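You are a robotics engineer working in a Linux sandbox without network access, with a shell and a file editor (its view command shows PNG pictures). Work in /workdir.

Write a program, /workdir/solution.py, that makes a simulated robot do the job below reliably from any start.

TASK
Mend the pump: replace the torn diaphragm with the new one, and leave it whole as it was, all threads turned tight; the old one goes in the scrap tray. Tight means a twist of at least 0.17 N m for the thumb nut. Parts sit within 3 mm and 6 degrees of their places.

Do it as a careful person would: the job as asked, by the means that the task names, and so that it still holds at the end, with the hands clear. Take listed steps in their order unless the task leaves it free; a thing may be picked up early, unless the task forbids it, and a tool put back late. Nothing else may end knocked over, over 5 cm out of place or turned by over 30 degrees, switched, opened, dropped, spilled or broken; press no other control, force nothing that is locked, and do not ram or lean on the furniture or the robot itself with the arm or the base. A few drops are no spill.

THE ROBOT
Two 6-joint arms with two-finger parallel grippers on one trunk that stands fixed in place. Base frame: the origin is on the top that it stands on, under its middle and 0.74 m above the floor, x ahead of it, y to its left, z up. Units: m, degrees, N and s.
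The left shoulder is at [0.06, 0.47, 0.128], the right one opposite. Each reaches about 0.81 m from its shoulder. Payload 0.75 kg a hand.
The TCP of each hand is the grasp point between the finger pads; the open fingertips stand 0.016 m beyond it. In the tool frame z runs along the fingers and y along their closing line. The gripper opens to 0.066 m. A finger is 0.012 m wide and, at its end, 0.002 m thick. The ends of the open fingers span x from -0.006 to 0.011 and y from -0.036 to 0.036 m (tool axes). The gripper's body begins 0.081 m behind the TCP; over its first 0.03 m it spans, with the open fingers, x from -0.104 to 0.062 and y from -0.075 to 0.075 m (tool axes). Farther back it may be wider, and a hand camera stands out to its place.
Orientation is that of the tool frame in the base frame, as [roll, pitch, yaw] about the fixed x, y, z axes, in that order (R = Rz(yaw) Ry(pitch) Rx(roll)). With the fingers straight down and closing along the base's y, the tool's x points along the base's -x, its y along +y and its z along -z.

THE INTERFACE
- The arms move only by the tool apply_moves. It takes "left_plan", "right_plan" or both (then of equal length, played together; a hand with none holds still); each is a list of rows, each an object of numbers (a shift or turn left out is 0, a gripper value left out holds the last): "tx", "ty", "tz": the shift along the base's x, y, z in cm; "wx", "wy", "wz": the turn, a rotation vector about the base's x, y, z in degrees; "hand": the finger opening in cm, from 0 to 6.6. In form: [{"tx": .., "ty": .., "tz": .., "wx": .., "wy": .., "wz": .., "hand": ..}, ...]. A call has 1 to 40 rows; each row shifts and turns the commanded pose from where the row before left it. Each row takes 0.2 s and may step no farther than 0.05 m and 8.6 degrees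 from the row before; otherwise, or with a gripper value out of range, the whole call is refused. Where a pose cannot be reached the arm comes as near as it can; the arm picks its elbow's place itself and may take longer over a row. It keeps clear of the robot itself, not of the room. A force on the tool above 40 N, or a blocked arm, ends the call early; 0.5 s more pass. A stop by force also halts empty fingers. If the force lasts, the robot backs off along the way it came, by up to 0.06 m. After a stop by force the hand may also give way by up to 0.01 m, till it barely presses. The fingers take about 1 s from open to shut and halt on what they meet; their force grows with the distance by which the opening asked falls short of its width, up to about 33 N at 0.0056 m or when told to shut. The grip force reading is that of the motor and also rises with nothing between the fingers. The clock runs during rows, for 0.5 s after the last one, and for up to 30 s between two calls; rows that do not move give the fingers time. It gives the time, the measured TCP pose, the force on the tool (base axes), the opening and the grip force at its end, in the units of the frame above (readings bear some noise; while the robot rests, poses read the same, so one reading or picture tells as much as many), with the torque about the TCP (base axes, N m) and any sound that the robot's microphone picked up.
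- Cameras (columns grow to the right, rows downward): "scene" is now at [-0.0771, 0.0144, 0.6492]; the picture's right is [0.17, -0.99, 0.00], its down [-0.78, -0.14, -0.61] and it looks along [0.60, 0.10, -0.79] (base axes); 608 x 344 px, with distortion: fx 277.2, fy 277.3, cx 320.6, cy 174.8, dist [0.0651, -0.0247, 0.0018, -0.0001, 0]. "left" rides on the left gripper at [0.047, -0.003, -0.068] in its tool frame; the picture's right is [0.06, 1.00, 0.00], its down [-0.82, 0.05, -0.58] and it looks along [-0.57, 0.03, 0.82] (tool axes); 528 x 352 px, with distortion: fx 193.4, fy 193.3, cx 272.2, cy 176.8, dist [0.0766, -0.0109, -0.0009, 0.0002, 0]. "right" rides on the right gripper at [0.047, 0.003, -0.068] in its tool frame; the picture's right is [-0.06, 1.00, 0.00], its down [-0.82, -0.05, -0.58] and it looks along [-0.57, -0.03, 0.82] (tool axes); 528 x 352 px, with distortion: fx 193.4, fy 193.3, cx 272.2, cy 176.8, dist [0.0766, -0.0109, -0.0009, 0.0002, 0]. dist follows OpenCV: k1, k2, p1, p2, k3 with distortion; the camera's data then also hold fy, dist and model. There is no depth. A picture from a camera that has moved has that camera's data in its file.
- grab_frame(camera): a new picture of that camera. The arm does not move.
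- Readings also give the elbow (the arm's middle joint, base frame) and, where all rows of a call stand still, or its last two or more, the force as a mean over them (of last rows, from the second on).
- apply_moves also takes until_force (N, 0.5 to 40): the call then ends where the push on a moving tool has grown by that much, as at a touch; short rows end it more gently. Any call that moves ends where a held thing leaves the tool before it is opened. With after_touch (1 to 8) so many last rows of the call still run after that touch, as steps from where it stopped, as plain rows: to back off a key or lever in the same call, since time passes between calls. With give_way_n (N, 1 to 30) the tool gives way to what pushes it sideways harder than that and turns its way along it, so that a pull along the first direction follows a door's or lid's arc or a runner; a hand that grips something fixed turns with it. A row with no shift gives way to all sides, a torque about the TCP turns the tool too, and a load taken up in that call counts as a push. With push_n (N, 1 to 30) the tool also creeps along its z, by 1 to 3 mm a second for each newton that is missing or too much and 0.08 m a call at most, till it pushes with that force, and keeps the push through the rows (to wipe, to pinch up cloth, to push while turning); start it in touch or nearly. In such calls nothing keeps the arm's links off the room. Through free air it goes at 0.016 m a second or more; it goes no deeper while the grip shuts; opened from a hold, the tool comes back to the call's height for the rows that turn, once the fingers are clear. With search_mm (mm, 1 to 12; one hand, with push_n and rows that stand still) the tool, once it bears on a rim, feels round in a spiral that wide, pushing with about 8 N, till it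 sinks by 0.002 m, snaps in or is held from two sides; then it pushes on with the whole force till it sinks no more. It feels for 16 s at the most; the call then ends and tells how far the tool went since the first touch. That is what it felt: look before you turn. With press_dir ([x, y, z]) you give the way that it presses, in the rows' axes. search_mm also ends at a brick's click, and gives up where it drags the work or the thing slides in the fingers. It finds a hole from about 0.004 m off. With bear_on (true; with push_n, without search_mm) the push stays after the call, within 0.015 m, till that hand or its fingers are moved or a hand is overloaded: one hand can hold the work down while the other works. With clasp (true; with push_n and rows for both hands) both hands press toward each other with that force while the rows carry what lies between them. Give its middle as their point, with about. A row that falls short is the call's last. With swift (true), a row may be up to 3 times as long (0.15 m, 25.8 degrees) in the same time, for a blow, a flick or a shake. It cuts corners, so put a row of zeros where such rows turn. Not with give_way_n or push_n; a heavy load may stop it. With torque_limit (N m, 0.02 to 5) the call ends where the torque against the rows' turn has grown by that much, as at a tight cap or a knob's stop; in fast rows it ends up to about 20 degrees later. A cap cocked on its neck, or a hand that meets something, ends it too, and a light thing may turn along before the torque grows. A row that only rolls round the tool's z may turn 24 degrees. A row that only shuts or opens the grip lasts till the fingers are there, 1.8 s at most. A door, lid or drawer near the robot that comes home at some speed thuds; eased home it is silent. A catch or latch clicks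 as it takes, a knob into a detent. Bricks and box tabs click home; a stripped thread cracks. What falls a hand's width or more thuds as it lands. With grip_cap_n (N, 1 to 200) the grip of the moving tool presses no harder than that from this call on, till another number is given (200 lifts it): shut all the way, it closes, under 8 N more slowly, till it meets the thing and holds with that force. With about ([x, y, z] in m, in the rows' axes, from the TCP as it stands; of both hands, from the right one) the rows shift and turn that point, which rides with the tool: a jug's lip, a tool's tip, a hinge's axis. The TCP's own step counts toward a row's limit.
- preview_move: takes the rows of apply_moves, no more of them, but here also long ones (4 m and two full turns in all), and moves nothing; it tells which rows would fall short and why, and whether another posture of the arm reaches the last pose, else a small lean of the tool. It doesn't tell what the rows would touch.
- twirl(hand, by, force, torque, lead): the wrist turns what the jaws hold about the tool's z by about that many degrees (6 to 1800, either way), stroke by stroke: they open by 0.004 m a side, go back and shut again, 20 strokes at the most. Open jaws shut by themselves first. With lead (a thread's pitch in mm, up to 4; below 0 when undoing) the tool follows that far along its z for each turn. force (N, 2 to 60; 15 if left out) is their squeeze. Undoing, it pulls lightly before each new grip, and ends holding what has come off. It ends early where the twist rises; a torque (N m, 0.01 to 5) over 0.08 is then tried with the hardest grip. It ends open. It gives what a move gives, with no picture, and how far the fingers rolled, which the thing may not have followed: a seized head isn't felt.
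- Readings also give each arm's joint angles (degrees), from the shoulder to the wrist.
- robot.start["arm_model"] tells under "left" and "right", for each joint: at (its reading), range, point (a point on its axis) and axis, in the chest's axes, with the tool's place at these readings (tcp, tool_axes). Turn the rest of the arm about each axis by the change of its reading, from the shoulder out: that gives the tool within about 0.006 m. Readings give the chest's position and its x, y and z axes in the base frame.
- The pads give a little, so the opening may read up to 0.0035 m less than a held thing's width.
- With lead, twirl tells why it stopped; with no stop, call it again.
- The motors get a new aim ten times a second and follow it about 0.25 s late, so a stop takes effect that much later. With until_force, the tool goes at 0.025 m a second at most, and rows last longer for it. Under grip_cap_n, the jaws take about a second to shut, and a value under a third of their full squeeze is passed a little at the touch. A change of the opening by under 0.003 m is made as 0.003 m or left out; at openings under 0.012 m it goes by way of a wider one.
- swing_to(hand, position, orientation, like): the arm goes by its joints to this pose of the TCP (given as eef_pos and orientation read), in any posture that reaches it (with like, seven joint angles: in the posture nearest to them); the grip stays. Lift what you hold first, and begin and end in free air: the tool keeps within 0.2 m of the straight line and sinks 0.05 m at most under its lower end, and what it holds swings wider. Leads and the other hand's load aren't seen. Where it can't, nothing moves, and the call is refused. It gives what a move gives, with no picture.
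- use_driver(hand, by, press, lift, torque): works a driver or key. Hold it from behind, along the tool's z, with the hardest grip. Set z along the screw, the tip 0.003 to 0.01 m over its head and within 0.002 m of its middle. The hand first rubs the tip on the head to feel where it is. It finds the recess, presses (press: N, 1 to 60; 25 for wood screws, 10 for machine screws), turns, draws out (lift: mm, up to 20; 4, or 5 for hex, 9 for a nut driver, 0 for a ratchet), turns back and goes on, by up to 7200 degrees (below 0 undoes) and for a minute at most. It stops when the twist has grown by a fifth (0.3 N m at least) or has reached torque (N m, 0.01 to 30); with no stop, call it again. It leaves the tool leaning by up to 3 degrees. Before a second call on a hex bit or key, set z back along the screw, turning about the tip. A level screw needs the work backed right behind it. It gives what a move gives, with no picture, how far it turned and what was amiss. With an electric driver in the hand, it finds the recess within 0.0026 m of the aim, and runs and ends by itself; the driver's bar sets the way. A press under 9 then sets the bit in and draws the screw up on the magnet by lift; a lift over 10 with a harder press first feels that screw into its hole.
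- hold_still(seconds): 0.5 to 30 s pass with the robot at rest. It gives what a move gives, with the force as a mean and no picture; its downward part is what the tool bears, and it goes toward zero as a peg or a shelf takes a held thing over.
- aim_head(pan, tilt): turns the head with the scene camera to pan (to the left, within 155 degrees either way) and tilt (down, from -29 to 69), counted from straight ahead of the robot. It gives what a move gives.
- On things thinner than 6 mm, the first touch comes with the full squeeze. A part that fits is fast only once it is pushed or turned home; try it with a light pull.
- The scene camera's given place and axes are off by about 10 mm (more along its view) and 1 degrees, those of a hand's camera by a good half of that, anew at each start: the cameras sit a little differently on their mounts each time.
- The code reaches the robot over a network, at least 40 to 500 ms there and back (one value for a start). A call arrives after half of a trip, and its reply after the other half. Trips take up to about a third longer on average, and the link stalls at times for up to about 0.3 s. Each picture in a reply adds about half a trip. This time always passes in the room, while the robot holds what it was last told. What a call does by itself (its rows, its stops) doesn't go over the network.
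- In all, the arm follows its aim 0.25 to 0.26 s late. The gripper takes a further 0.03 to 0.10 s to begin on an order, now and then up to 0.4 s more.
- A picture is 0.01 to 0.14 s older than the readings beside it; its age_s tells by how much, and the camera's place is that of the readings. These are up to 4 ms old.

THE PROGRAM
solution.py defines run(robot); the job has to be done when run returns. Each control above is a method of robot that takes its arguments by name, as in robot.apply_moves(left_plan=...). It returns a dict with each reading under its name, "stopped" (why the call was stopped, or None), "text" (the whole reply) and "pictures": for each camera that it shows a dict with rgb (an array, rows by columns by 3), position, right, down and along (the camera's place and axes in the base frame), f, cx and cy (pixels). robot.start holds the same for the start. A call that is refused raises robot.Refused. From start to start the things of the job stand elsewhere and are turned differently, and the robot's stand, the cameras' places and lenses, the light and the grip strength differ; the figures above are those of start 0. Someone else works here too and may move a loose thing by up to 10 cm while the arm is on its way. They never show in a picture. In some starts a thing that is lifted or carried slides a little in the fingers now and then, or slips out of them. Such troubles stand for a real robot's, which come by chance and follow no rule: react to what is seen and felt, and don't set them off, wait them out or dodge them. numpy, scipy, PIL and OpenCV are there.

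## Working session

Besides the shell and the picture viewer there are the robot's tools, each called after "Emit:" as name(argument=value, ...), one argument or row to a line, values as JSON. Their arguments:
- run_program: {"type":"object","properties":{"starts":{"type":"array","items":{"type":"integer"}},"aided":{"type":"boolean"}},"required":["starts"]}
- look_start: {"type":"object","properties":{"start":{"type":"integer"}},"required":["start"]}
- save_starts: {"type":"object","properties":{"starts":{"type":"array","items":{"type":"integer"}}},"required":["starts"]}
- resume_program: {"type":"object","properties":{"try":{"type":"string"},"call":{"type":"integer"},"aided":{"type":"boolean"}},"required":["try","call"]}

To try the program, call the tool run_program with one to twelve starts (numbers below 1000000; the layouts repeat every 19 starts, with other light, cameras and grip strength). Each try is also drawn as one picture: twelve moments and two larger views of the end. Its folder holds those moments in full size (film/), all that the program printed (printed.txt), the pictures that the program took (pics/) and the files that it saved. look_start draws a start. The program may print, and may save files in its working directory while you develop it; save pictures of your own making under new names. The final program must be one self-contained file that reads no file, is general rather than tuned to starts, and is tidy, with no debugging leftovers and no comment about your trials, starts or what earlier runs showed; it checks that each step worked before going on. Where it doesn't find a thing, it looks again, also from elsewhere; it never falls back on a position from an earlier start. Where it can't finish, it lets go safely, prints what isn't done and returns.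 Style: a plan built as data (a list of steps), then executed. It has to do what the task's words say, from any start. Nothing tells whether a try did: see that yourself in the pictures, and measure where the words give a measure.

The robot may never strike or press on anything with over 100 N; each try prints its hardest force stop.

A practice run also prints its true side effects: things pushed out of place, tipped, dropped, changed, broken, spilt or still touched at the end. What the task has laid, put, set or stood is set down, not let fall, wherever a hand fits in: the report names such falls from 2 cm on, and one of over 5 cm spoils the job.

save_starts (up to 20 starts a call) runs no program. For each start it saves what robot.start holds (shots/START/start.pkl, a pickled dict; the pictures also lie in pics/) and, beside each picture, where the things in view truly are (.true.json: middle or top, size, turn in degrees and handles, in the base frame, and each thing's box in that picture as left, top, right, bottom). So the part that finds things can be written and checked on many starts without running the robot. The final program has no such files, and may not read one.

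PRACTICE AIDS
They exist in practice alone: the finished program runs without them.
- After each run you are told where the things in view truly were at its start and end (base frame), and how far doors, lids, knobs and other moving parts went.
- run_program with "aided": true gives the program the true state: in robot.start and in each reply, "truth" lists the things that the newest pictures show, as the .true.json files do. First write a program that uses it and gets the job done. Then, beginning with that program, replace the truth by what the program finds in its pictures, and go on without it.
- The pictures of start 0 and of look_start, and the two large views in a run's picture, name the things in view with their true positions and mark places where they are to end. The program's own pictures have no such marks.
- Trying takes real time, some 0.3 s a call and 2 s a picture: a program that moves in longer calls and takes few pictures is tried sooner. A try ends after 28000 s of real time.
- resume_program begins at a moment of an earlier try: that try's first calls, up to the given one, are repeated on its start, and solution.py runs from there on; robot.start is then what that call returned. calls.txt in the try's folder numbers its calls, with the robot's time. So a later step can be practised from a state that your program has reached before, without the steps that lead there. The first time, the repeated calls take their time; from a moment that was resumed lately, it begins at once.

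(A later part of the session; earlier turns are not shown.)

View /workdir/pics/a.png

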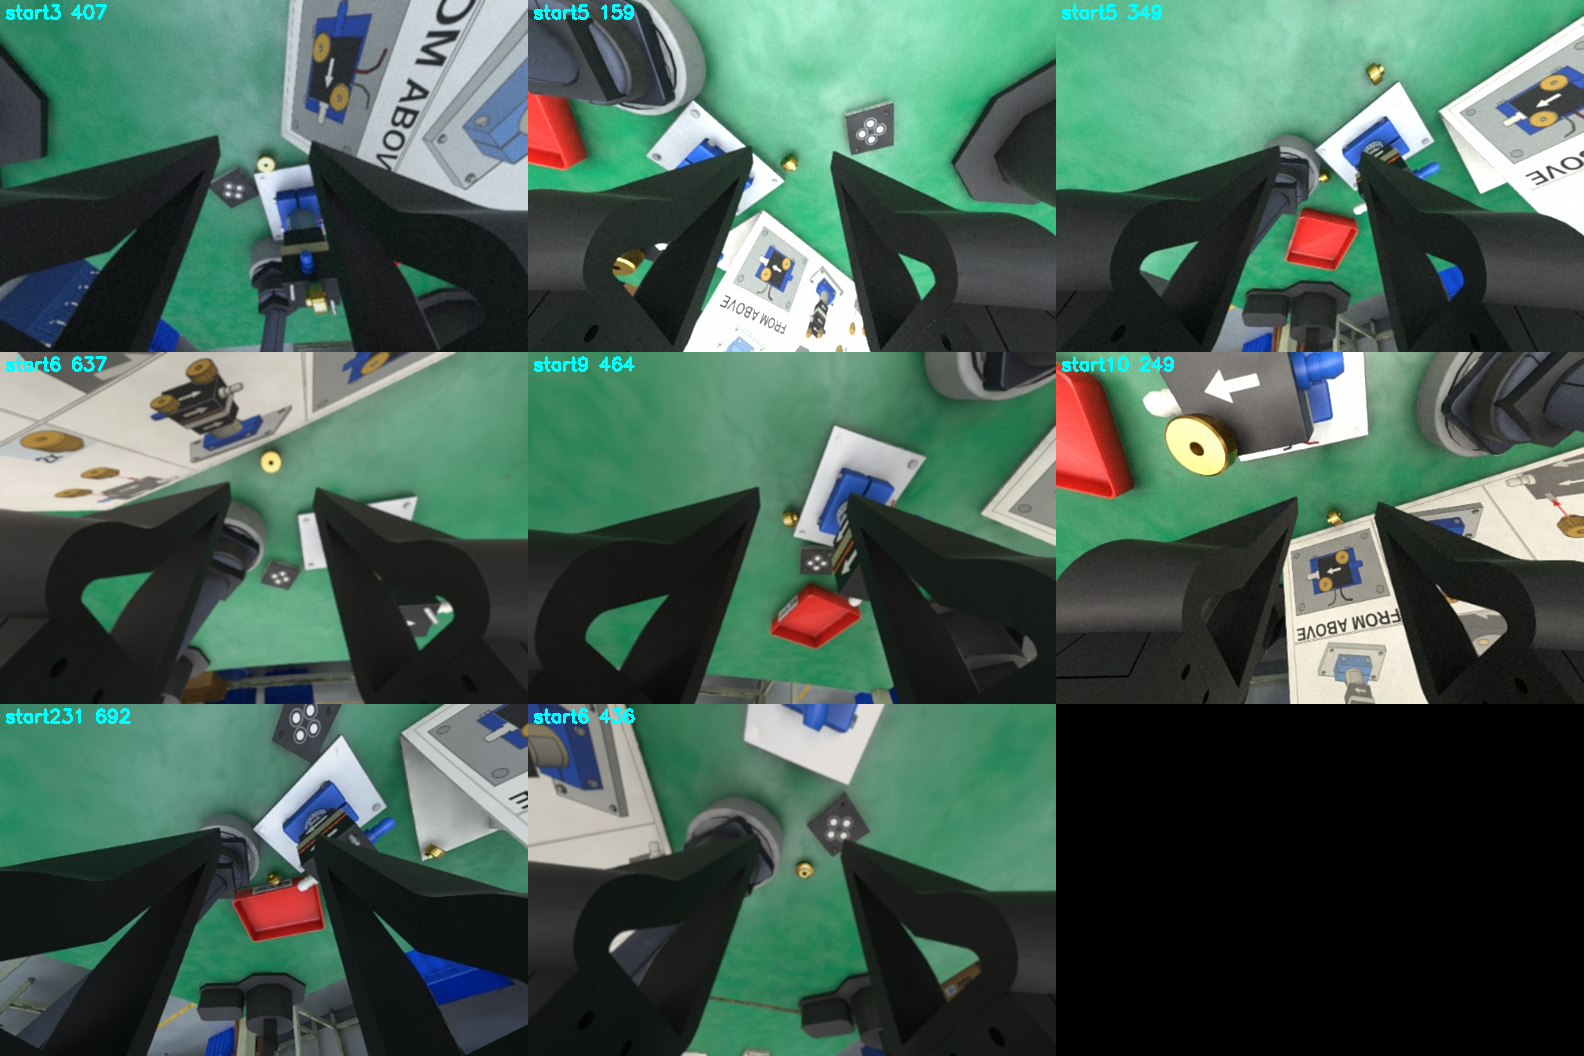

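```bash
cd /workdir; ls; wc -l src/*.py; cat build.sh; cat src/a_geometry.py src/b_search.py
```

```text
__pycache__
build.sh
dev
mont.py
pics
runs
shots
solution.py
src
src_047
src_v1
start0
  123 src/a_geometry.py
  125 src/b_search.py
  170 src/c_edges.py
  192 src/d_parts.py
  379 src/e_arm.py
  112 src/f_room.py
  748 src/g_job.py
   52 src/h_plan.py
 1901 total
#!/bin/bash
# build.sh [final]  -> solution.py
cd /workdir; cat src/[a-h]_*.py > dev/pump.py
if [ "$1" = final ]; then cp dev/pump.py solution.py; else cat dev/pump.py dev/tail.py $1 > solution.py; fi
python -m py_compile solution.py
"""Mend the pump: nuts off, head off, torn diaphragm to the tray, new one on, head on, nuts tight.

Things are found by colour patterns and measured by fitting edge models to the hand's pictures.
The same pictures calibrate each arm, so that a part can be put over the studs within a millimetre.
"""
from collections import namedtuple
from functools import cached_property
from itertools import groupby, islice, product

import cv2
import numpy as np
from scipy.sparse.csgraph import dijkstra
from scipy.spatial.transform import Rotation

AXES = np.eye(3)
UP = AXES[2]
DOWNWARD = np.diag([-1.0, 1, -1, 1])


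class Setback(Exception):
    """A step did not work this time."""


class NoWay(Setback):
    """An arm cannot get to a pose without touching something."""


# ---------------------------------------------------------------- geometry

def frame(place=(0, 0, 0), axes=AXES):
    pose = np.eye(4)
    pose[:3, 3], pose[:3, :3] = place, axes
    return pose


def turn(vector):
    return cv2.Rodrigues(np.asarray(vector, float))[0]


def upright(place, yaw=0.0):
    return frame(place, turn(UP * np.radians(yaw)))


def pitched(angle):
    return frame(axes=turn(AXES[1] * np.radians(angle)))


def rotvec(axes):
    return Rotation.from_matrix(axes).as_rotvec()


def inv(pose):
    return frame(-pose[:3, :3].T @ pose[:3, 3], pose[:3, :3].T)


def twist(step):
    return frame(step[:3], turn(step[3:6]))


def untwist(pose):
    return np.r_[pose[:3, 3], rotvec(pose[:3, :3])]


def carry(pose, points):
    return points @ pose[:3, :3].T + pose[:3, 3]


def shifted(pose, by):
    return frame(pose[:3, 3] + by, pose[:3, :3])


def apart(a, b):
    """Shift and turn from pose b to pose a, in the base's axes."""
    return np.r_[a[:3, 3] - b[:3, 3], rotvec(a[:3, :3] @ b[:3, :3].T)]


def distance(a, b):
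    """One figure for how far two poses are apart: the shift, with the turn counted at an arm of 3 cm."""
    return np.linalg.norm(apart(a, b) * np.repeat([1, 0.03], 3))


def between(a, b, share):
    step = apart(b, a) * share
    return frame(a[:3, 3] + step[:3], turn(step[3:]) @ a[:3, :3])


def yaw_of(pose):
    return np.degrees(np.arctan2(pose[1, 0], pose[0, 0]))


def lean_of(pose):
    return np.degrees(np.arccos(np.clip(pose[2, 2], -1, 1)))


def wrap(angle, period=360):
    return (angle + period / 2) % period - period / 2


def span(a, b):
    """Level distance between two poses."""
    return np.linalg.norm(a[:2, 3] - b[:2, 3])


def fingers_down(place, yaw):
    """Tool pose with the fingers straight down and the camera looking along yaw."""
    return upright(place, yaw) @ DOWNWARD


def ramp(value, low, high):
    return np.clip((value - low) / (high - low), 0, 1)


def circle(radius, count, at=(0, 0)):
    angles = np.arange(count) * 2 * np.pi / count
    return np.c_[np.cos(angles), np.sin(angles)] * radius + at


def border(half_x, half_y, count):
    shares = (np.arange(count) + 0.5) / count * 2 - 1
    return np.array([point for u in shares for s in (-1, 1)
                     for point in ((u * half_x, s * half_y), (s * half_x, u * half_y))])


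# ---------------------------------------------------------------- pictures and colour search

class View:
    """A picture with its lens, its camera's place and a mask of what hides the scene."""

    def __init__(self, picture, place=None):
        self.picture = picture
        self.height, self.width = picture["rgb"].shape[:2]
        self.image = cv2.GaussianBlur(picture["rgb"].astype(np.float32), (0, 0), 0.6)
        self.mask = np.zeros((self.height, self.width), np.uint8)
        if place is None:
            axes = np.array([picture[k] for k in ("right", "down", "along")], float).T
            place = frame(picture["position"], Rotation.from_matrix(axes).as_matrix())
        self.place = place

    def project(self, points):
        """Pixels of points given in the camera's frame."""
        lens = self.picture
        depth = np.maximum(points[..., 2], 1e-3)
        x, y = np.clip(points[..., 0] / depth, -1.9, 1.9), np.clip(points[..., 1] / depth, -1.5, 1.5)
        k1, k2, p1, p2, k3 = map(float, lens["dist"])
        r2 = x * x + y * y
        gain = 1 + r2 * (k1 + r2 * (k2 + r2 * k3))
        return np.stack([lens["f"] * (x * gain + 2 * p1 * x * y + p2 * (r2 + 2 * x * x)) + lens["cx"],
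                         lens["fy"] * (y * gain + p1 * (r2 + 2 * y * y) + 2 * p2 * x * y) + lens["cy"]], -1)

    def hide(self, shape, pose):
        """Mask a shape that stands at a pose in the camera's frame."""
        for centre, half, rounding in shape.solids():
            corners = centre + (half + rounding + 0.002) * np.array(list(product((-1, 1), repeat=3)))
            cv2.fillConvexPoly(self.mask, cv2.convexHull(self.project(carry(pose, corners)).astype(np.int32)), 1)

    def pixels(self, points):
        return self.project(carry(inv(self.place), points)).astype(np.float32)

    @cached_property
    def colours(self):
        """How much each pixel looks like each colour; 'shade' is log brightness against the bench."""
        logs = np.log(self.image + 8)
        red, blue, shade = logs[..., 0] - logs[..., 1], logs[..., 2] - logs[..., 1], logs.mean(2)
        green = ramp(-red, 0.1, 0.24) * ramp(-blue, -0.02, 0.08) * ramp(shade, 3.5, 3.9)
        bench = green > 0.9
        shade = shade - (np.median(shade[bench]) if bench.mean() > 0.02 else 4.7)
        yellow = (np.median(blue[bench]) if bench.mean() > 0.02 else -0.2) - blue
        grey = ramp(np.abs(red + 0.03), 0.24, 0.14) * ramp(np.abs(blue), 0.24, 0.14)
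        bright = (1 - green) * ramp(shade, 0.3, 0.6)
        brass = (ramp(red - blue, 0.1, 0.4) * ramp(-blue, 0.08, 0.3) * ramp(red, -0.15, -0.03)
                 * ramp(red, 0.8, 0.55) * ramp(shade, -1.0, -0.5))
        glare = ramp(self.image[..., :2].min(2), 215, 245) * ramp(-blue, 0, 0.02)
        maps = dict(green=green, shade=shade,
                    white=grey * ramp(shade, 0.1, 0.6),
                    dark=(1 - green) * ramp(shade, 0.15, -0.25),
                    red=ramp(red, 0.25, 0.5) * ramp(blue, -0.45, -0.25),
                    blue=ramp(blue, 0.15, 0.4),
                    metal=np.maximum(brass, bright),
                    yellow=np.max([ramp(yellow, 0.12, 0.35), bright * ramp(red - blue, 0.05, 0.15), glare], 0))
        maps["ground"] = np.maximum(green, maps["red"])
        return {name: layer.astype(np.float32) for name, layer in maps.items()}


def top_view(views, colour, points):
    """The mean of a colour at a grid of points over the views that show them, and how many do."""
    total, count = 0, 0
    for view in views:
        pixels = view.pixels(points)
        shown = cv2.remap((view.mask == 0).astype(np.float32), pixels, None, cv2.INTER_NEAREST)
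        total = total + shown * cv2.remap(view.colours[colour], pixels, None, cv2.INTER_LINEAR,
                                          borderMode=cv2.BORDER_REPLICATE)
        count = count + shown
    return total / np.maximum(count, 1), count


def level_grid(centre, cells, step, height):
    axis = np.arange(-cells, cells + 1) * step
    x, y = np.meshgrid(axis + centre[0], axis + centre[1])
    return np.stack([x, y, np.full_like(x, height)], -1).astype(np.float32)


# A cue holds where a colour's mean at some points, less its mean at others, rises from low to high.
Cue = namedtuple("Cue", "colour more less low high")


def at(height, *groups):
    points = np.vstack(groups)
    return np.c_[points, np.full(len(points), height)]


def search(views, cues, centre, radius, step, yaws, base=0.0, count=3):
    """The best (score, pose) pairs of an upright thing whose foot is at the height base."""
    inner = int(radius / step)
    margin = 1 + int(max(np.hypot(*points[:, :2].T).max() for cue in cues
                         for points in (cue.more, cue.less) if points is not None) / step + 0.5)
    size, layers = 2 * inner + 1, {}

    def mean(colour, points, yaw):
        """Over the points that show; where under half of them do, it fades to zero."""
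        if points is None:
            return 0
        total = np.zeros((2, size, size), np.float32)
        offsets = np.rint(carry(upright((0, 0, 0), yaw), points)[:, :2] / step).astype(int) + margin
        for (i, j), height in zip(offsets, points[:, 2]):
            if (colour, height) not in layers:
                layer, shown = top_view(views, colour, level_grid(centre, inner + margin, step, base + height))
                layers[colour, height] = np.array([layer, shown > 0], np.float32)
            total += layers[colour, height][:, j:j + size, i:i + size]
        return total[0] / np.maximum(total[1], len(points) / 2)

    best, best_yaw = np.zeros((size, size), np.float32), np.zeros((size, size))
    for yaw in yaws:
        score = 1
        for cue in cues:
            value = mean(cue.colour, cue.more, yaw) - mean(cue.colour, cue.less, yaw)
            score = score * (0.01 + ramp(value, cue.low, cue.high))
        score = cv2.GaussianBlur(score, (0, 0), 0.6)
        best_yaw[score > best] = yaw
        best = np.maximum(best, score)
    found = []
    for _ in range(count):
        j, i = np.unravel_index(best.argmax(), best.shape)
        place = (centre[0] + (i - inner) * step, centre[1] + (j - inner) * step, base)
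        found.append((float(best[j, i]) ** (1 / len(cues)), upright(place, best_yaw[j, i])))
        cv2.circle(best, (int(i), int(j)), margin, 0, -1)
    return found
```

```bash
cd /workdir; cat src/c_edges.py src/d_parts.py
```

```text
# ---------------------------------------------------------------- edge models

class Shape:
    """Boxes, cylinders and flat marks, with the points on their edges that a camera may see."""

    def __init__(self, *members):
        self.boxes, self.cylinders, self.flanks, self.edges = [], [], [], np.zeros((0, 14))
        for shape, offset in members:
            self.boxes += [(centre + offset, half) for centre, half in shape.boxes]
            self.cylinders += [(centre + offset, *rest) for centre, *rest in shape.cylinders]
            self.flanks += [(centre + offset, *rest) for centre, *rest in shape.flanks]
            self.edges = np.vstack([self.edges, shape.edges + np.r_[offset, np.zeros(11)]])

    def add_edge(self, points, along, face_a, face_b, rounding=0.0, crease=True):
        columns = [np.broadcast_to(c, (len(points), np.shape(c)[-1]))
                   for c in (points, along, face_a, face_b, [rounding, crease])]
        self.edges = np.vstack([self.edges, np.hstack(columns)])
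        return self

    def box(self, half_x, half_y, foot, top, counts, rounding=0.0, edges="tbv", creases="tbv"):
        """Edges are t(op), b(ottom) and v(ertical); those without a crease show only in outline."""
        centre, half = UP * (foot + top) / 2, np.array([half_x, half_y, (top - foot) / 2])
        self.boxes.append((centre, half))
        for a, side_b, side_c in product(range(3), (-1, 1), (-1, 1)):
            face_b, face_c = side_b * AXES[(a + 1) % 3], side_c * AXES[(a + 2) % 3]
            sort = "v" if a == 2 else "t" if (face_b + face_c)[2] > 0 else "b"
            if sort in edges:
                shares = np.linspace(-1, 1, counts[a] + 2)[1:-1, None]
                points = centre + (face_b + face_c) * (half - rounding) + shares * AXES[a] * half
                self.add_edge(points, AXES[a], face_b, face_c, rounding, sort in creases)
        return self

    def ring(self, centre, radius, count, face=UP, rim=False):
        outward = at(0, circle(1, count))
        return self.add_edge(centre + radius * outward, np.cross(UP, outward), face, outward if rim else face)

    def cylinder(self, centre, radius, half, axis=2, rim=0, flank=0):
        centre = np.array(centre, float)
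        self.cylinders.append((centre, radius, half, axis))
        if flank:
            self.flanks.append((centre, radius, half, flank))
        for face in (UP, -UP) if rim else ():
            self.ring(centre + face * half, radius, rim, face, True)
        return self

    def line(self, a, b, count, face=UP):
        along = np.subtract(b, a)
        return self.add_edge(np.linspace(a, b, count + 2)[1:-1], along / np.linalg.norm(along), face, face)

    def solids(self):
        """Centre, half size and rounding of boxes that enclose the shape."""
        return [(centre, half, 0.0) for centre, half in self.boxes] + [
            (centre, np.where(AXES[axis], max(half - 0.4 * radius, 0), 0), radius)
            for centre, radius, half, axis in self.cylinders]

    def outline(self, eye):
        """Points and directions of the edges that face the eye."""
        points, along, face_a, face_b, rounding, crease = np.split(self.edges, [3, 6, 9, 12, 13], 1)
        sight = eye - points
        sees_a, sees_b = (sight * face_a).sum(1) > 0, (sight * face_b).sum(1) > 0
        outward = np.cross(along, sight)
        outward *= np.sign((outward * (face_a + face_b)).sum(1))[:, None]
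        outward /= np.linalg.norm(outward, axis=1)[:, None] + 1e-12
        both = sees_a & sees_b
        shown = (sees_a ^ sees_b) | (both & (crease[:, 0] > 0))
        points = [(points + rounding * np.where(both[:, None], (face_a + face_b) * 0.707, outward))[shown]]
        along = [along[shown]]
        for centre, radius, half, count in self.flanks:
            toward = (eye - centre) * (1 - UP)
            near = radius / (np.linalg.norm(toward) + 1e-9)
            for side in (-1, 1) if near < 0.66 else ():
                touch = near * (near * toward + side * np.sqrt(1 - near ** 2) * np.cross(UP, toward))
                points.append(centre + touch + np.linspace(-half, half, count + 2)[1:-1, None] * UP)
                along.append(np.tile(UP, (count, 1)))
        return np.vstack(points), np.vstack(along)

    def hides(self, eye, points, grow=-0.0004):
        """Which of the points lie in or behind this shape, seen from the eye."""
        ray = points - eye
        ray = np.where(np.abs(ray) < 1e-9, 1e-9, ray)
        end, hidden = 1 - 0.0012 / np.linalg.norm(ray, axis=1), np.zeros(len(points), bool)
        for centre, half in self.boxes:
            a, b = (centre - half - grow - eye) / ray, (centre + half + grow - eye) / ray
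            enter, leave = np.minimum(a, b).max(1), np.maximum(a, b).min(1)
            hidden |= (enter < leave) & (enter < end) & (leave > 0)
        for centre, radius, half, axis in self.cylinders:
            flat, offset = 1 - AXES[axis], eye - centre
            square, mixed = ray ** 2 @ flat, ray @ (offset * flat)
            root = np.sqrt(np.maximum(mixed ** 2 - square * (offset ** 2 @ flat - (radius + grow) ** 2), 0))
            a, b = (-half - grow - offset[axis]) / ray[:, axis], (half + grow - offset[axis]) / ray[:, axis]
            enter = np.maximum((-mixed - root) / square, np.minimum(a, b))
            leave = np.minimum((-mixed + root) / square, np.maximum(a, b))
            hidden |= (enter < leave) & (enter < end) & (leave > 0)
        return hidden


def visible_edges(view, shape, pose, covers):
    """Points, pixels and pixel normals of the edges of a shape at a pose in the camera's frame."""
    eye = inv(pose)[:3, 3]
    points, along = shape.outline(eye)
    seen = carry(pose, points)
    pixels = view.project(seen)
    tangent = view.project(carry(pose, points + 1e-4 * along)) - pixels
    length = np.linalg.norm(tangent, axis=1)
    keep = (seen[:, 2] > 0.015) & (pixels > 3).all(1) & (pixels < (view.width - 4, view.height - 4)).all(1)
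    keep &= (length * seen[:, 2] > 0.25e-4 * view.picture["f"]) & ~shape.hides(eye, points)
    for cover, cover_pose in covers:
        keep &= ~cover.hides(inv(cover_pose)[:3, 3], carry(inv(cover_pose), seen), 0.0005)
    keep[keep] = view.mask[tuple(np.rint(pixels[keep]).astype(int).T[::-1])] == 0
    return points[keep], pixels[keep], tangent[keep, ::-1] * (1, -1) / length[keep, None]


def nearest_edges(image, pixels, normals, reach):
    """Along each normal, the offset and strength of the likeliest edge in the picture."""
    steps = np.arange(-reach - 1.5, reach + 1.51, 0.5)
    lines = pixels[:, None] + steps[:, None] * normals[:, None]
    profile = sum(cv2.remap(image, (lines + k * normals[:, None, ::-1] * (1, -1)).astype(np.float32), None,
                            cv2.INTER_CUBIC, borderMode=cv2.BORDER_REPLICATE) for k in (-1, 0, 1)) / 3
    slope = np.linalg.norm(profile[:, 2:] - profile[:, :-2], axis=2)
    left, middle, right, steps = slope[:, :-2], slope[:, 1:-1], slope[:, 2:], steps[2:-2]
    score = ((middle >= left) & (middle > right)) * np.sqrt(middle) * np.exp(-0.5 * (steps / (0.8 * reach)) ** 2)
    pick = np.arange(len(pixels)), score.argmax(1)
    curve = np.minimum(left[pick] - 2 * middle[pick] + right[pick], -1e-6)
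    offsets = steps[pick[1]] + 0.5 * np.clip(0.5 * (left[pick] - right[pick]) / curve, -1, 1)
    return offsets, middle[pick] * (score[pick] > 0)


def slopes(function, size):
    """Jacobian at zero."""
    value = function(np.zeros(size))
    return np.stack([(function(step) - value) * 1e5 for step in np.eye(size) * 1e-5], -1)


Fit = namedtuple("Fit", "quality pose information")


def fit_edges(view, shape, pose, guess, spread, reaches, covers):
    """Move a shape from a pose on to the picture's edges, held by a guess with its covariance."""
    hold = np.linalg.inv(spread)
    for reach in reaches:
        points, pixels, normals = visible_edges(view, shape, pose, covers)
        if len(points) < 20:
            return Fit(0.0, pose, None)
        offsets, strengths = nearest_edges(view.image, pixels, normals, reach)
        moves = slopes(lambda step: (view.project(carry(pose @ twist(step), points)) * normals).sum(1), 6)
        step, strayed = np.zeros(6), untwist(inv(guess) @ pose)
        for scale in (0.9, 0.5, 0.3, 0.3):
            misses = (offsets - moves @ step) / max(scale * reach, 0.4)
            weighted = moves.T * ramp(strengths, 2, 12) / (1 + misses ** 2) ** 2
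            step = np.linalg.solve(weighted @ moves + hold, weighted @ offsets - hold @ strayed)
        pose = pose @ twist(step)
    return Fit(np.mean((np.abs(offsets - moves @ step) < 0.8) & (strengths > 4)), pose, weighted @ moves)


def measure(view, shape, guess, spread, covers=(), pinned=None, tries=16, reach=8, enough=0.9):
    """The best fit from several starts; pinned points are known to show near where the guess has them."""
    scatter = spread
    if pinned is not None:
        moves = slopes(lambda step: view.project(carry(guess @ twist(step), pinned)).ravel(), 6)
        scatter = np.linalg.inv(np.linalg.inv(spread) + moves.T @ moves / 2.0 ** 2)
    chance, best = np.random.default_rng(0), Fit(0.0, guess, None)
    for attempt in range(tries):
        start = guess @ twist(np.linalg.cholesky(scatter) @ chance.normal(size=6) * (attempt > 1))
        reaches = [r for r in (24, 16, 11, 8, 6, 4, 3, 2, 1.5, 1.5) if r <= (reach if attempt % 2 else reach / 2)]
        best = max(best, fit_edges(view, shape, start, guess, spread, reaches, covers), key=lambda fit: fit.quality)
        if attempt and best.quality > enough - 0.02 * min(attempt, 8):
            break
    return best


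# ---------------------------------------------------------------- the things
# Each thing's frame has its origin under its middle. The pump's x runs along the arrow on its head.

STUD, STUD_TIP = 0.0185, 0.149
DIAPHRAGM_SEAT, HEAD_SEAT = UP * 0.098, UP * 0.110
NUT_SEATS = [np.array([side * STUD, side * STUD, 0.138]) for side in (-1, 1)]
THREAD_LENGTH, THREAD_TURNS, NUT_TOP = 0.005, 6.25, 0.017
DISCS = circle(0.0107, 4)


def stand_shape():
    shape = Shape().box(0.0745, 0.0545, 0, 0.012, (30, 22, 2), 0.001, edges="tb")
    shape.box(0.04, 0.0295, 0.012, 0.036, (16, 12, 4), 0.002, creases="b")
    shape.cylinder((0, 0, 0.055), 0.017, 0.019, flank=8)
    shape.box(0.024, 0.024, 0.074, 0.098, (12, 12, 5), 0.0015, creases="")
    for x, y, _ in NUT_SEATS:
        shape.cylinder((x, y, 0.123), 0.0025, 0.025, flank=12)
    return shape


def diaphragm_shape():
    shape = Shape().box(0.027, 0.027, 0.0107, 0.012, (14, 14, 1), edges="tb", creases="b")
    shape.box(0.027, 0.027, 0, 0.0107, (10, 10, 2), edges="bv", creases="")
    for centre in at(0.012, DISCS):
        shape.ring(centre, 0.004, 12)
    return shape


def head_shape():
    shape = Shape().box(0.027, 0.027, 0, 0.028, (14, 14, 7), creases="t")
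    for side in (-1, 1):
        shape.cylinder((side * 0.038, 0, 0.014), 0.006, 0.011, axis=0)
        shape.ring((side * STUD, side * STUD, 0.028), 0.0033, 12)
        arrow = at(0.028, [(-0.0122, 0), (-0.0122, 0.002), (0.0025, 0.002), (0.0025, 0.0057), (0.0128, 0)])
        for a, b, count in zip(arrow, arrow[1:], (1, 6, 1, 4)):
            shape.line(a * (1, side, 1), b * (1, side, 1), count)
    return shape


def nut_shape():
    shape = Shape().cylinder((0, 0, 0.0109), 0.012, 0.0051, flank=4)
    shape.cylinder((0, 0, 0.003), 0.006, 0.003, rim=14, flank=2)
    shape.ring(UP * 0.0058, 0.012, 32, -UP, True).ring(UP * NUT_TOP, 0.0112, 32, UP, True)
    return shape.ring(UP * NUT_TOP, 0.00265, 12).ring(UP * 0, 0.00265, 12, -UP)


def tray_shape():
    end, side = (Shape().box(*half, 0, 0.03, (0, 0, 0), edges="") for half in ((0.002, 0.06), (0.075, 0.002)))
    return Shape(*((wall, s * offset) for wall, offset in ((end, AXES[0] * 0.073), (side, AXES[1] * 0.058))
                   for s in (-1, 1)))


def arrow_cues(top):
    shaft = at(top, [(-0.009, 0), (-0.004, 0), (0.001, 0), (0.005, 0), (0.008, 0)])
    return [Cue("shade", shaft, at(top, border(0.012, 0.011, 3)[::2]), 0.1, 0.9),
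            Cue("shade", at(top, [(0.004, 0.003), (0.004, -0.003)]),
                at(top, [(-0.007, 0.004), (-0.007, -0.004)]), -0.5, 0.6)]


def square_cues(top):
    inside = at(top, border(0.023, 0.023, 4))
    return [Cue("ground", at(top, border(0.034, 0.034, 4)), inside, 0.2, 0.9), Cue("dark", inside, None, -0.3, 0.8)]


def disc_cues():
    plain = at(0.012, border(0.02, 0.02, 2), circle(0.015, 8)[1::2])
    return [Cue("shade", at(0.012, [disc]), plain, 0.1, 0.6) for disc in DISCS]


def on_leaflet(across, heights):
    return np.array([(x, -0.0965 + 0.137 * z / 0.265, z) for x in across for z in heights])


def leaflet_cues():
    across, upward = np.linspace(-0.19, 0.19, 9), (0.04, 0.09, 0.14, 0.19, 0.24)
    return [Cue("white", on_leaflet(across, upward), None, 0.05, 0.7),
            Cue("green", at(0, np.c_[across, np.full(9, -0.112)]), on_leaflet(across, [0.012]), -0.2, 1),
            Cue("green", at(0, border(0.228, 0.115, 6)), at(0, border(0.195, 0.082, 6)), 0, 0.7),
            Cue("white", on_leaflet(across, [0.252]), on_leaflet(across, [0.285]), -0.3, 0.8)] + [
        Cue("white", on_leaflet([s * 0.198], upward), on_leaflet([s * 0.225], upward), -0.4, 0.9) for s in (-1, 1)]


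def sample(view, pose, points):
    """Log colours of the picture at points of a thing whose pose is in the camera's frame."""
    pixels = view.project(carry(pose, points))[None].astype(np.float32)
    return np.log(cv2.remap(view.image, pixels, None, cv2.INTER_LINEAR, borderMode=cv2.BORDER_REPLICATE)[0] + 8)


def arrow_shown(view, pose):
    """How clearly the head's arrow points along x."""
    wings = at(0.028, [(0.0038, 0.0033), (0.0038, -0.0033), (-0.011, 0.0012), (-0.011, -0.0012)])
    return sample(view, pose, wings).mean()


def holes_shown(view, pose):
    """How clearly the diaphragm's holes lie on the diagonal of the studs."""
    total = 0
    for x, y, _ in NUT_SEATS:
        around = np.median(sample(view, pose, at(0.012, circle(0.0052, 12, (x, y)))), axis=0)
        inside = sample(view, pose, at(0.012, circle(0.001, 4, (x, y)), circle(0.0024, 12, (x, y))))
        total += np.linalg.norm(inside - around, axis=1).mean()
    return total


def bore_shown(view, pose):
    """How clearly the nut's bore shows in whichever end faces the camera."""
    eye = inv(pose)[:3, 3]
    height = NUT_TOP * (eye[2] > 0)
    if abs(eye[2] - height) < 0.25 * np.linalg.norm(eye):
        return 0
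    around = np.median(sample(view, pose, at(height, circle(0.0045, 12))).mean(1))
    return ramp(around - sample(view, pose, at(height, circle(0.0012, 6))).mean(), 0.1, 0.9)


def nut_cues():
    return [Cue("yellow", at(0.012, circle(0.007, 8)), at(0.012, circle(0.02, 12)), 0.1, 0.9),
            Cue("metal", at(NUT_TOP, circle(0.006, 8)), at(NUT_TOP, circle(0.018, 12)), -0.1, 0.5)]


# yaws: tried by the search; alike: turns that only `mark` tells apart; same: turns that change nothing;
# grasps: the hand's yaws on it; tilts: the ways in which it can lie;
# middle: the height in it that the pads take; depth: how far that is beyond the TCP.
Kind = namedtuple("Kind", "shape cues yaws alike mark same grasps tilts width opening middle depth")
ANY_YAW = range(0, 360, 30)
NUT = Kind(nut_shape(), nut_cues(), [0], [0], bore_shown, ANY_YAW, ANY_YAW, [0, 45, 90, 180],
           0.023, 0.042, 0.011, 0.009)
DIAPHRAGM = Kind(diaphragm_shape(), disc_cues() + square_cues(0.012), range(0, 90, 10), [0, 90], holes_shown,
                 [0, 180], [0, 90, 180, 270], [0], 0.054, 0.066, 0.006, 0.013)
HEAD = Kind(head_shape(), arrow_cues(0.028) + square_cues(0.028), range(0, 360, 10), [0, 180], arrow_shown,
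            [0], [0, 180], [0], 0.054, 0.066, 0.014, 0.013)
STAND, TRAY, TRAY_FLOOR = stand_shape(), tray_shape(), 0.004
TRAY_OUTLINE = Shape().box(0.075, 0.06, 0, 0.03, (30, 24, 2), creases="")
PUMP_CUES = arrow_cues(0.138) + [
    Cue("metal", at(0.1545, circle(0.008, 8, seat[:2])), at(0.138, circle(0.004, 4, seat[:2] * (1, -1))), 0, 0.9)
    for seat in NUT_SEATS] + [
    Cue("white", at(0.012, border(0.066, 0.046, 4)), None, 0, 0.8),
    Cue("green", at(0.012, border(0.088, 0.068, 4)), None, 0.1, 0.9),
    Cue("blue", at(0.036, border(0.033, 0.023, 4)), None, 0, 0.5)]
TRAY_CUES = [Cue("red", at(0.03, border(0.07, 0.055, 5)), None, 0.1, 1),
             Cue("red", at(0.03, border(0.072, 0.057, 8)), at(0.03, border(0.079, 0.064, 8)), 0, 1)]


def facing(kind, view, pose):
    """Of the turns that leave a thing's outline the same, the one that its marks speak for."""
    return max((upright(UP * 0, yaw) for yaw in kind.alike), key=lambda turned: kind.mark(view, pose @ turned))


def heights(kind, pose):
    return carry(pose, kind.shape.edges[:, :3])[:, 2]


def lying(kind, place, yaw=0.0, tilt=0.0):
    """The pose of a thing that is tipped toward a yaw and touches the ground, with its middle over a place."""
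    tipped = pitched(tilt) @ frame(-UP * kind.middle)
    return upright(place, yaw) @ shifted(tipped, -UP * heights(kind, tipped).min())


def likeliest_lie(views, place):
    """The pose of a nut near a place on the ground, by its silhouette and its bore in several views."""
    lies = [lying(NUT, place, yaw, tilt) for tilt in NUT.tilts for yaw in (range(0, 360, 15) if tilt % 180 else [0])]
    step, scores, poses = 0.0008, np.r_[0.05, np.zeros(len(lies) - 1)], lies
    wide, narrow = (level_grid(place[:2], cells, step, place[2] + NUT.middle) for cells in (42, 28))
    for view in views:
        yellow, shown = top_view([view], "yellow", wide)
        eye, areas, poses = view.place[:3, 3], [], []
        beyond = eye + 1.5 * (narrow.reshape(-1, 3) - eye)
        for lie in lies:
            figure = NUT.shape.hides(carry(inv(lie), eye), carry(inv(lie), beyond), 0).reshape(narrow.shape[:2])
            match = cv2.matchTemplate(shown * (2 * yellow - 1), figure.astype(np.float32), cv2.TM_CCORR)
            _, area, _, cell = cv2.minMaxLoc(match)
            areas.append(area * step ** 2)
            poses.append(shifted(lie, np.r_[np.subtract(cell, 14) * step, 0]))
        bores = np.array([bore_shown(view, inv(view.place) @ pose) for pose in poses])
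        scores += (np.array(areas) / max(*areas, 300e-6) + 0.2 * bores) * shown[24:-24, 24:-24].mean() ** 4
    return poses[scores.argmax()]


def tilt_of(kind, pose):
    """The way of lying that is nearest to a pose."""
    return min(kind.tilts, key=lambda tilt: abs(tilt - lean_of(pose)))


class Thing:
    """A part of the pump: on a seat there, in a hand, loose at a pose, or astray since it was at that pose."""

    def __init__(self, name, kind, home):
        self.name, self.kind, self.home = name, kind, home
        self.place(seat=home)

    def place(self, pose=None, seat=None, laid=False, astray=False):
        """Note where it has got to. What is laid is known to stand upright on level ground."""
        self.pose, self.seat, self.laid, self.astray, self.views = pose, seat, laid, astray, []
```

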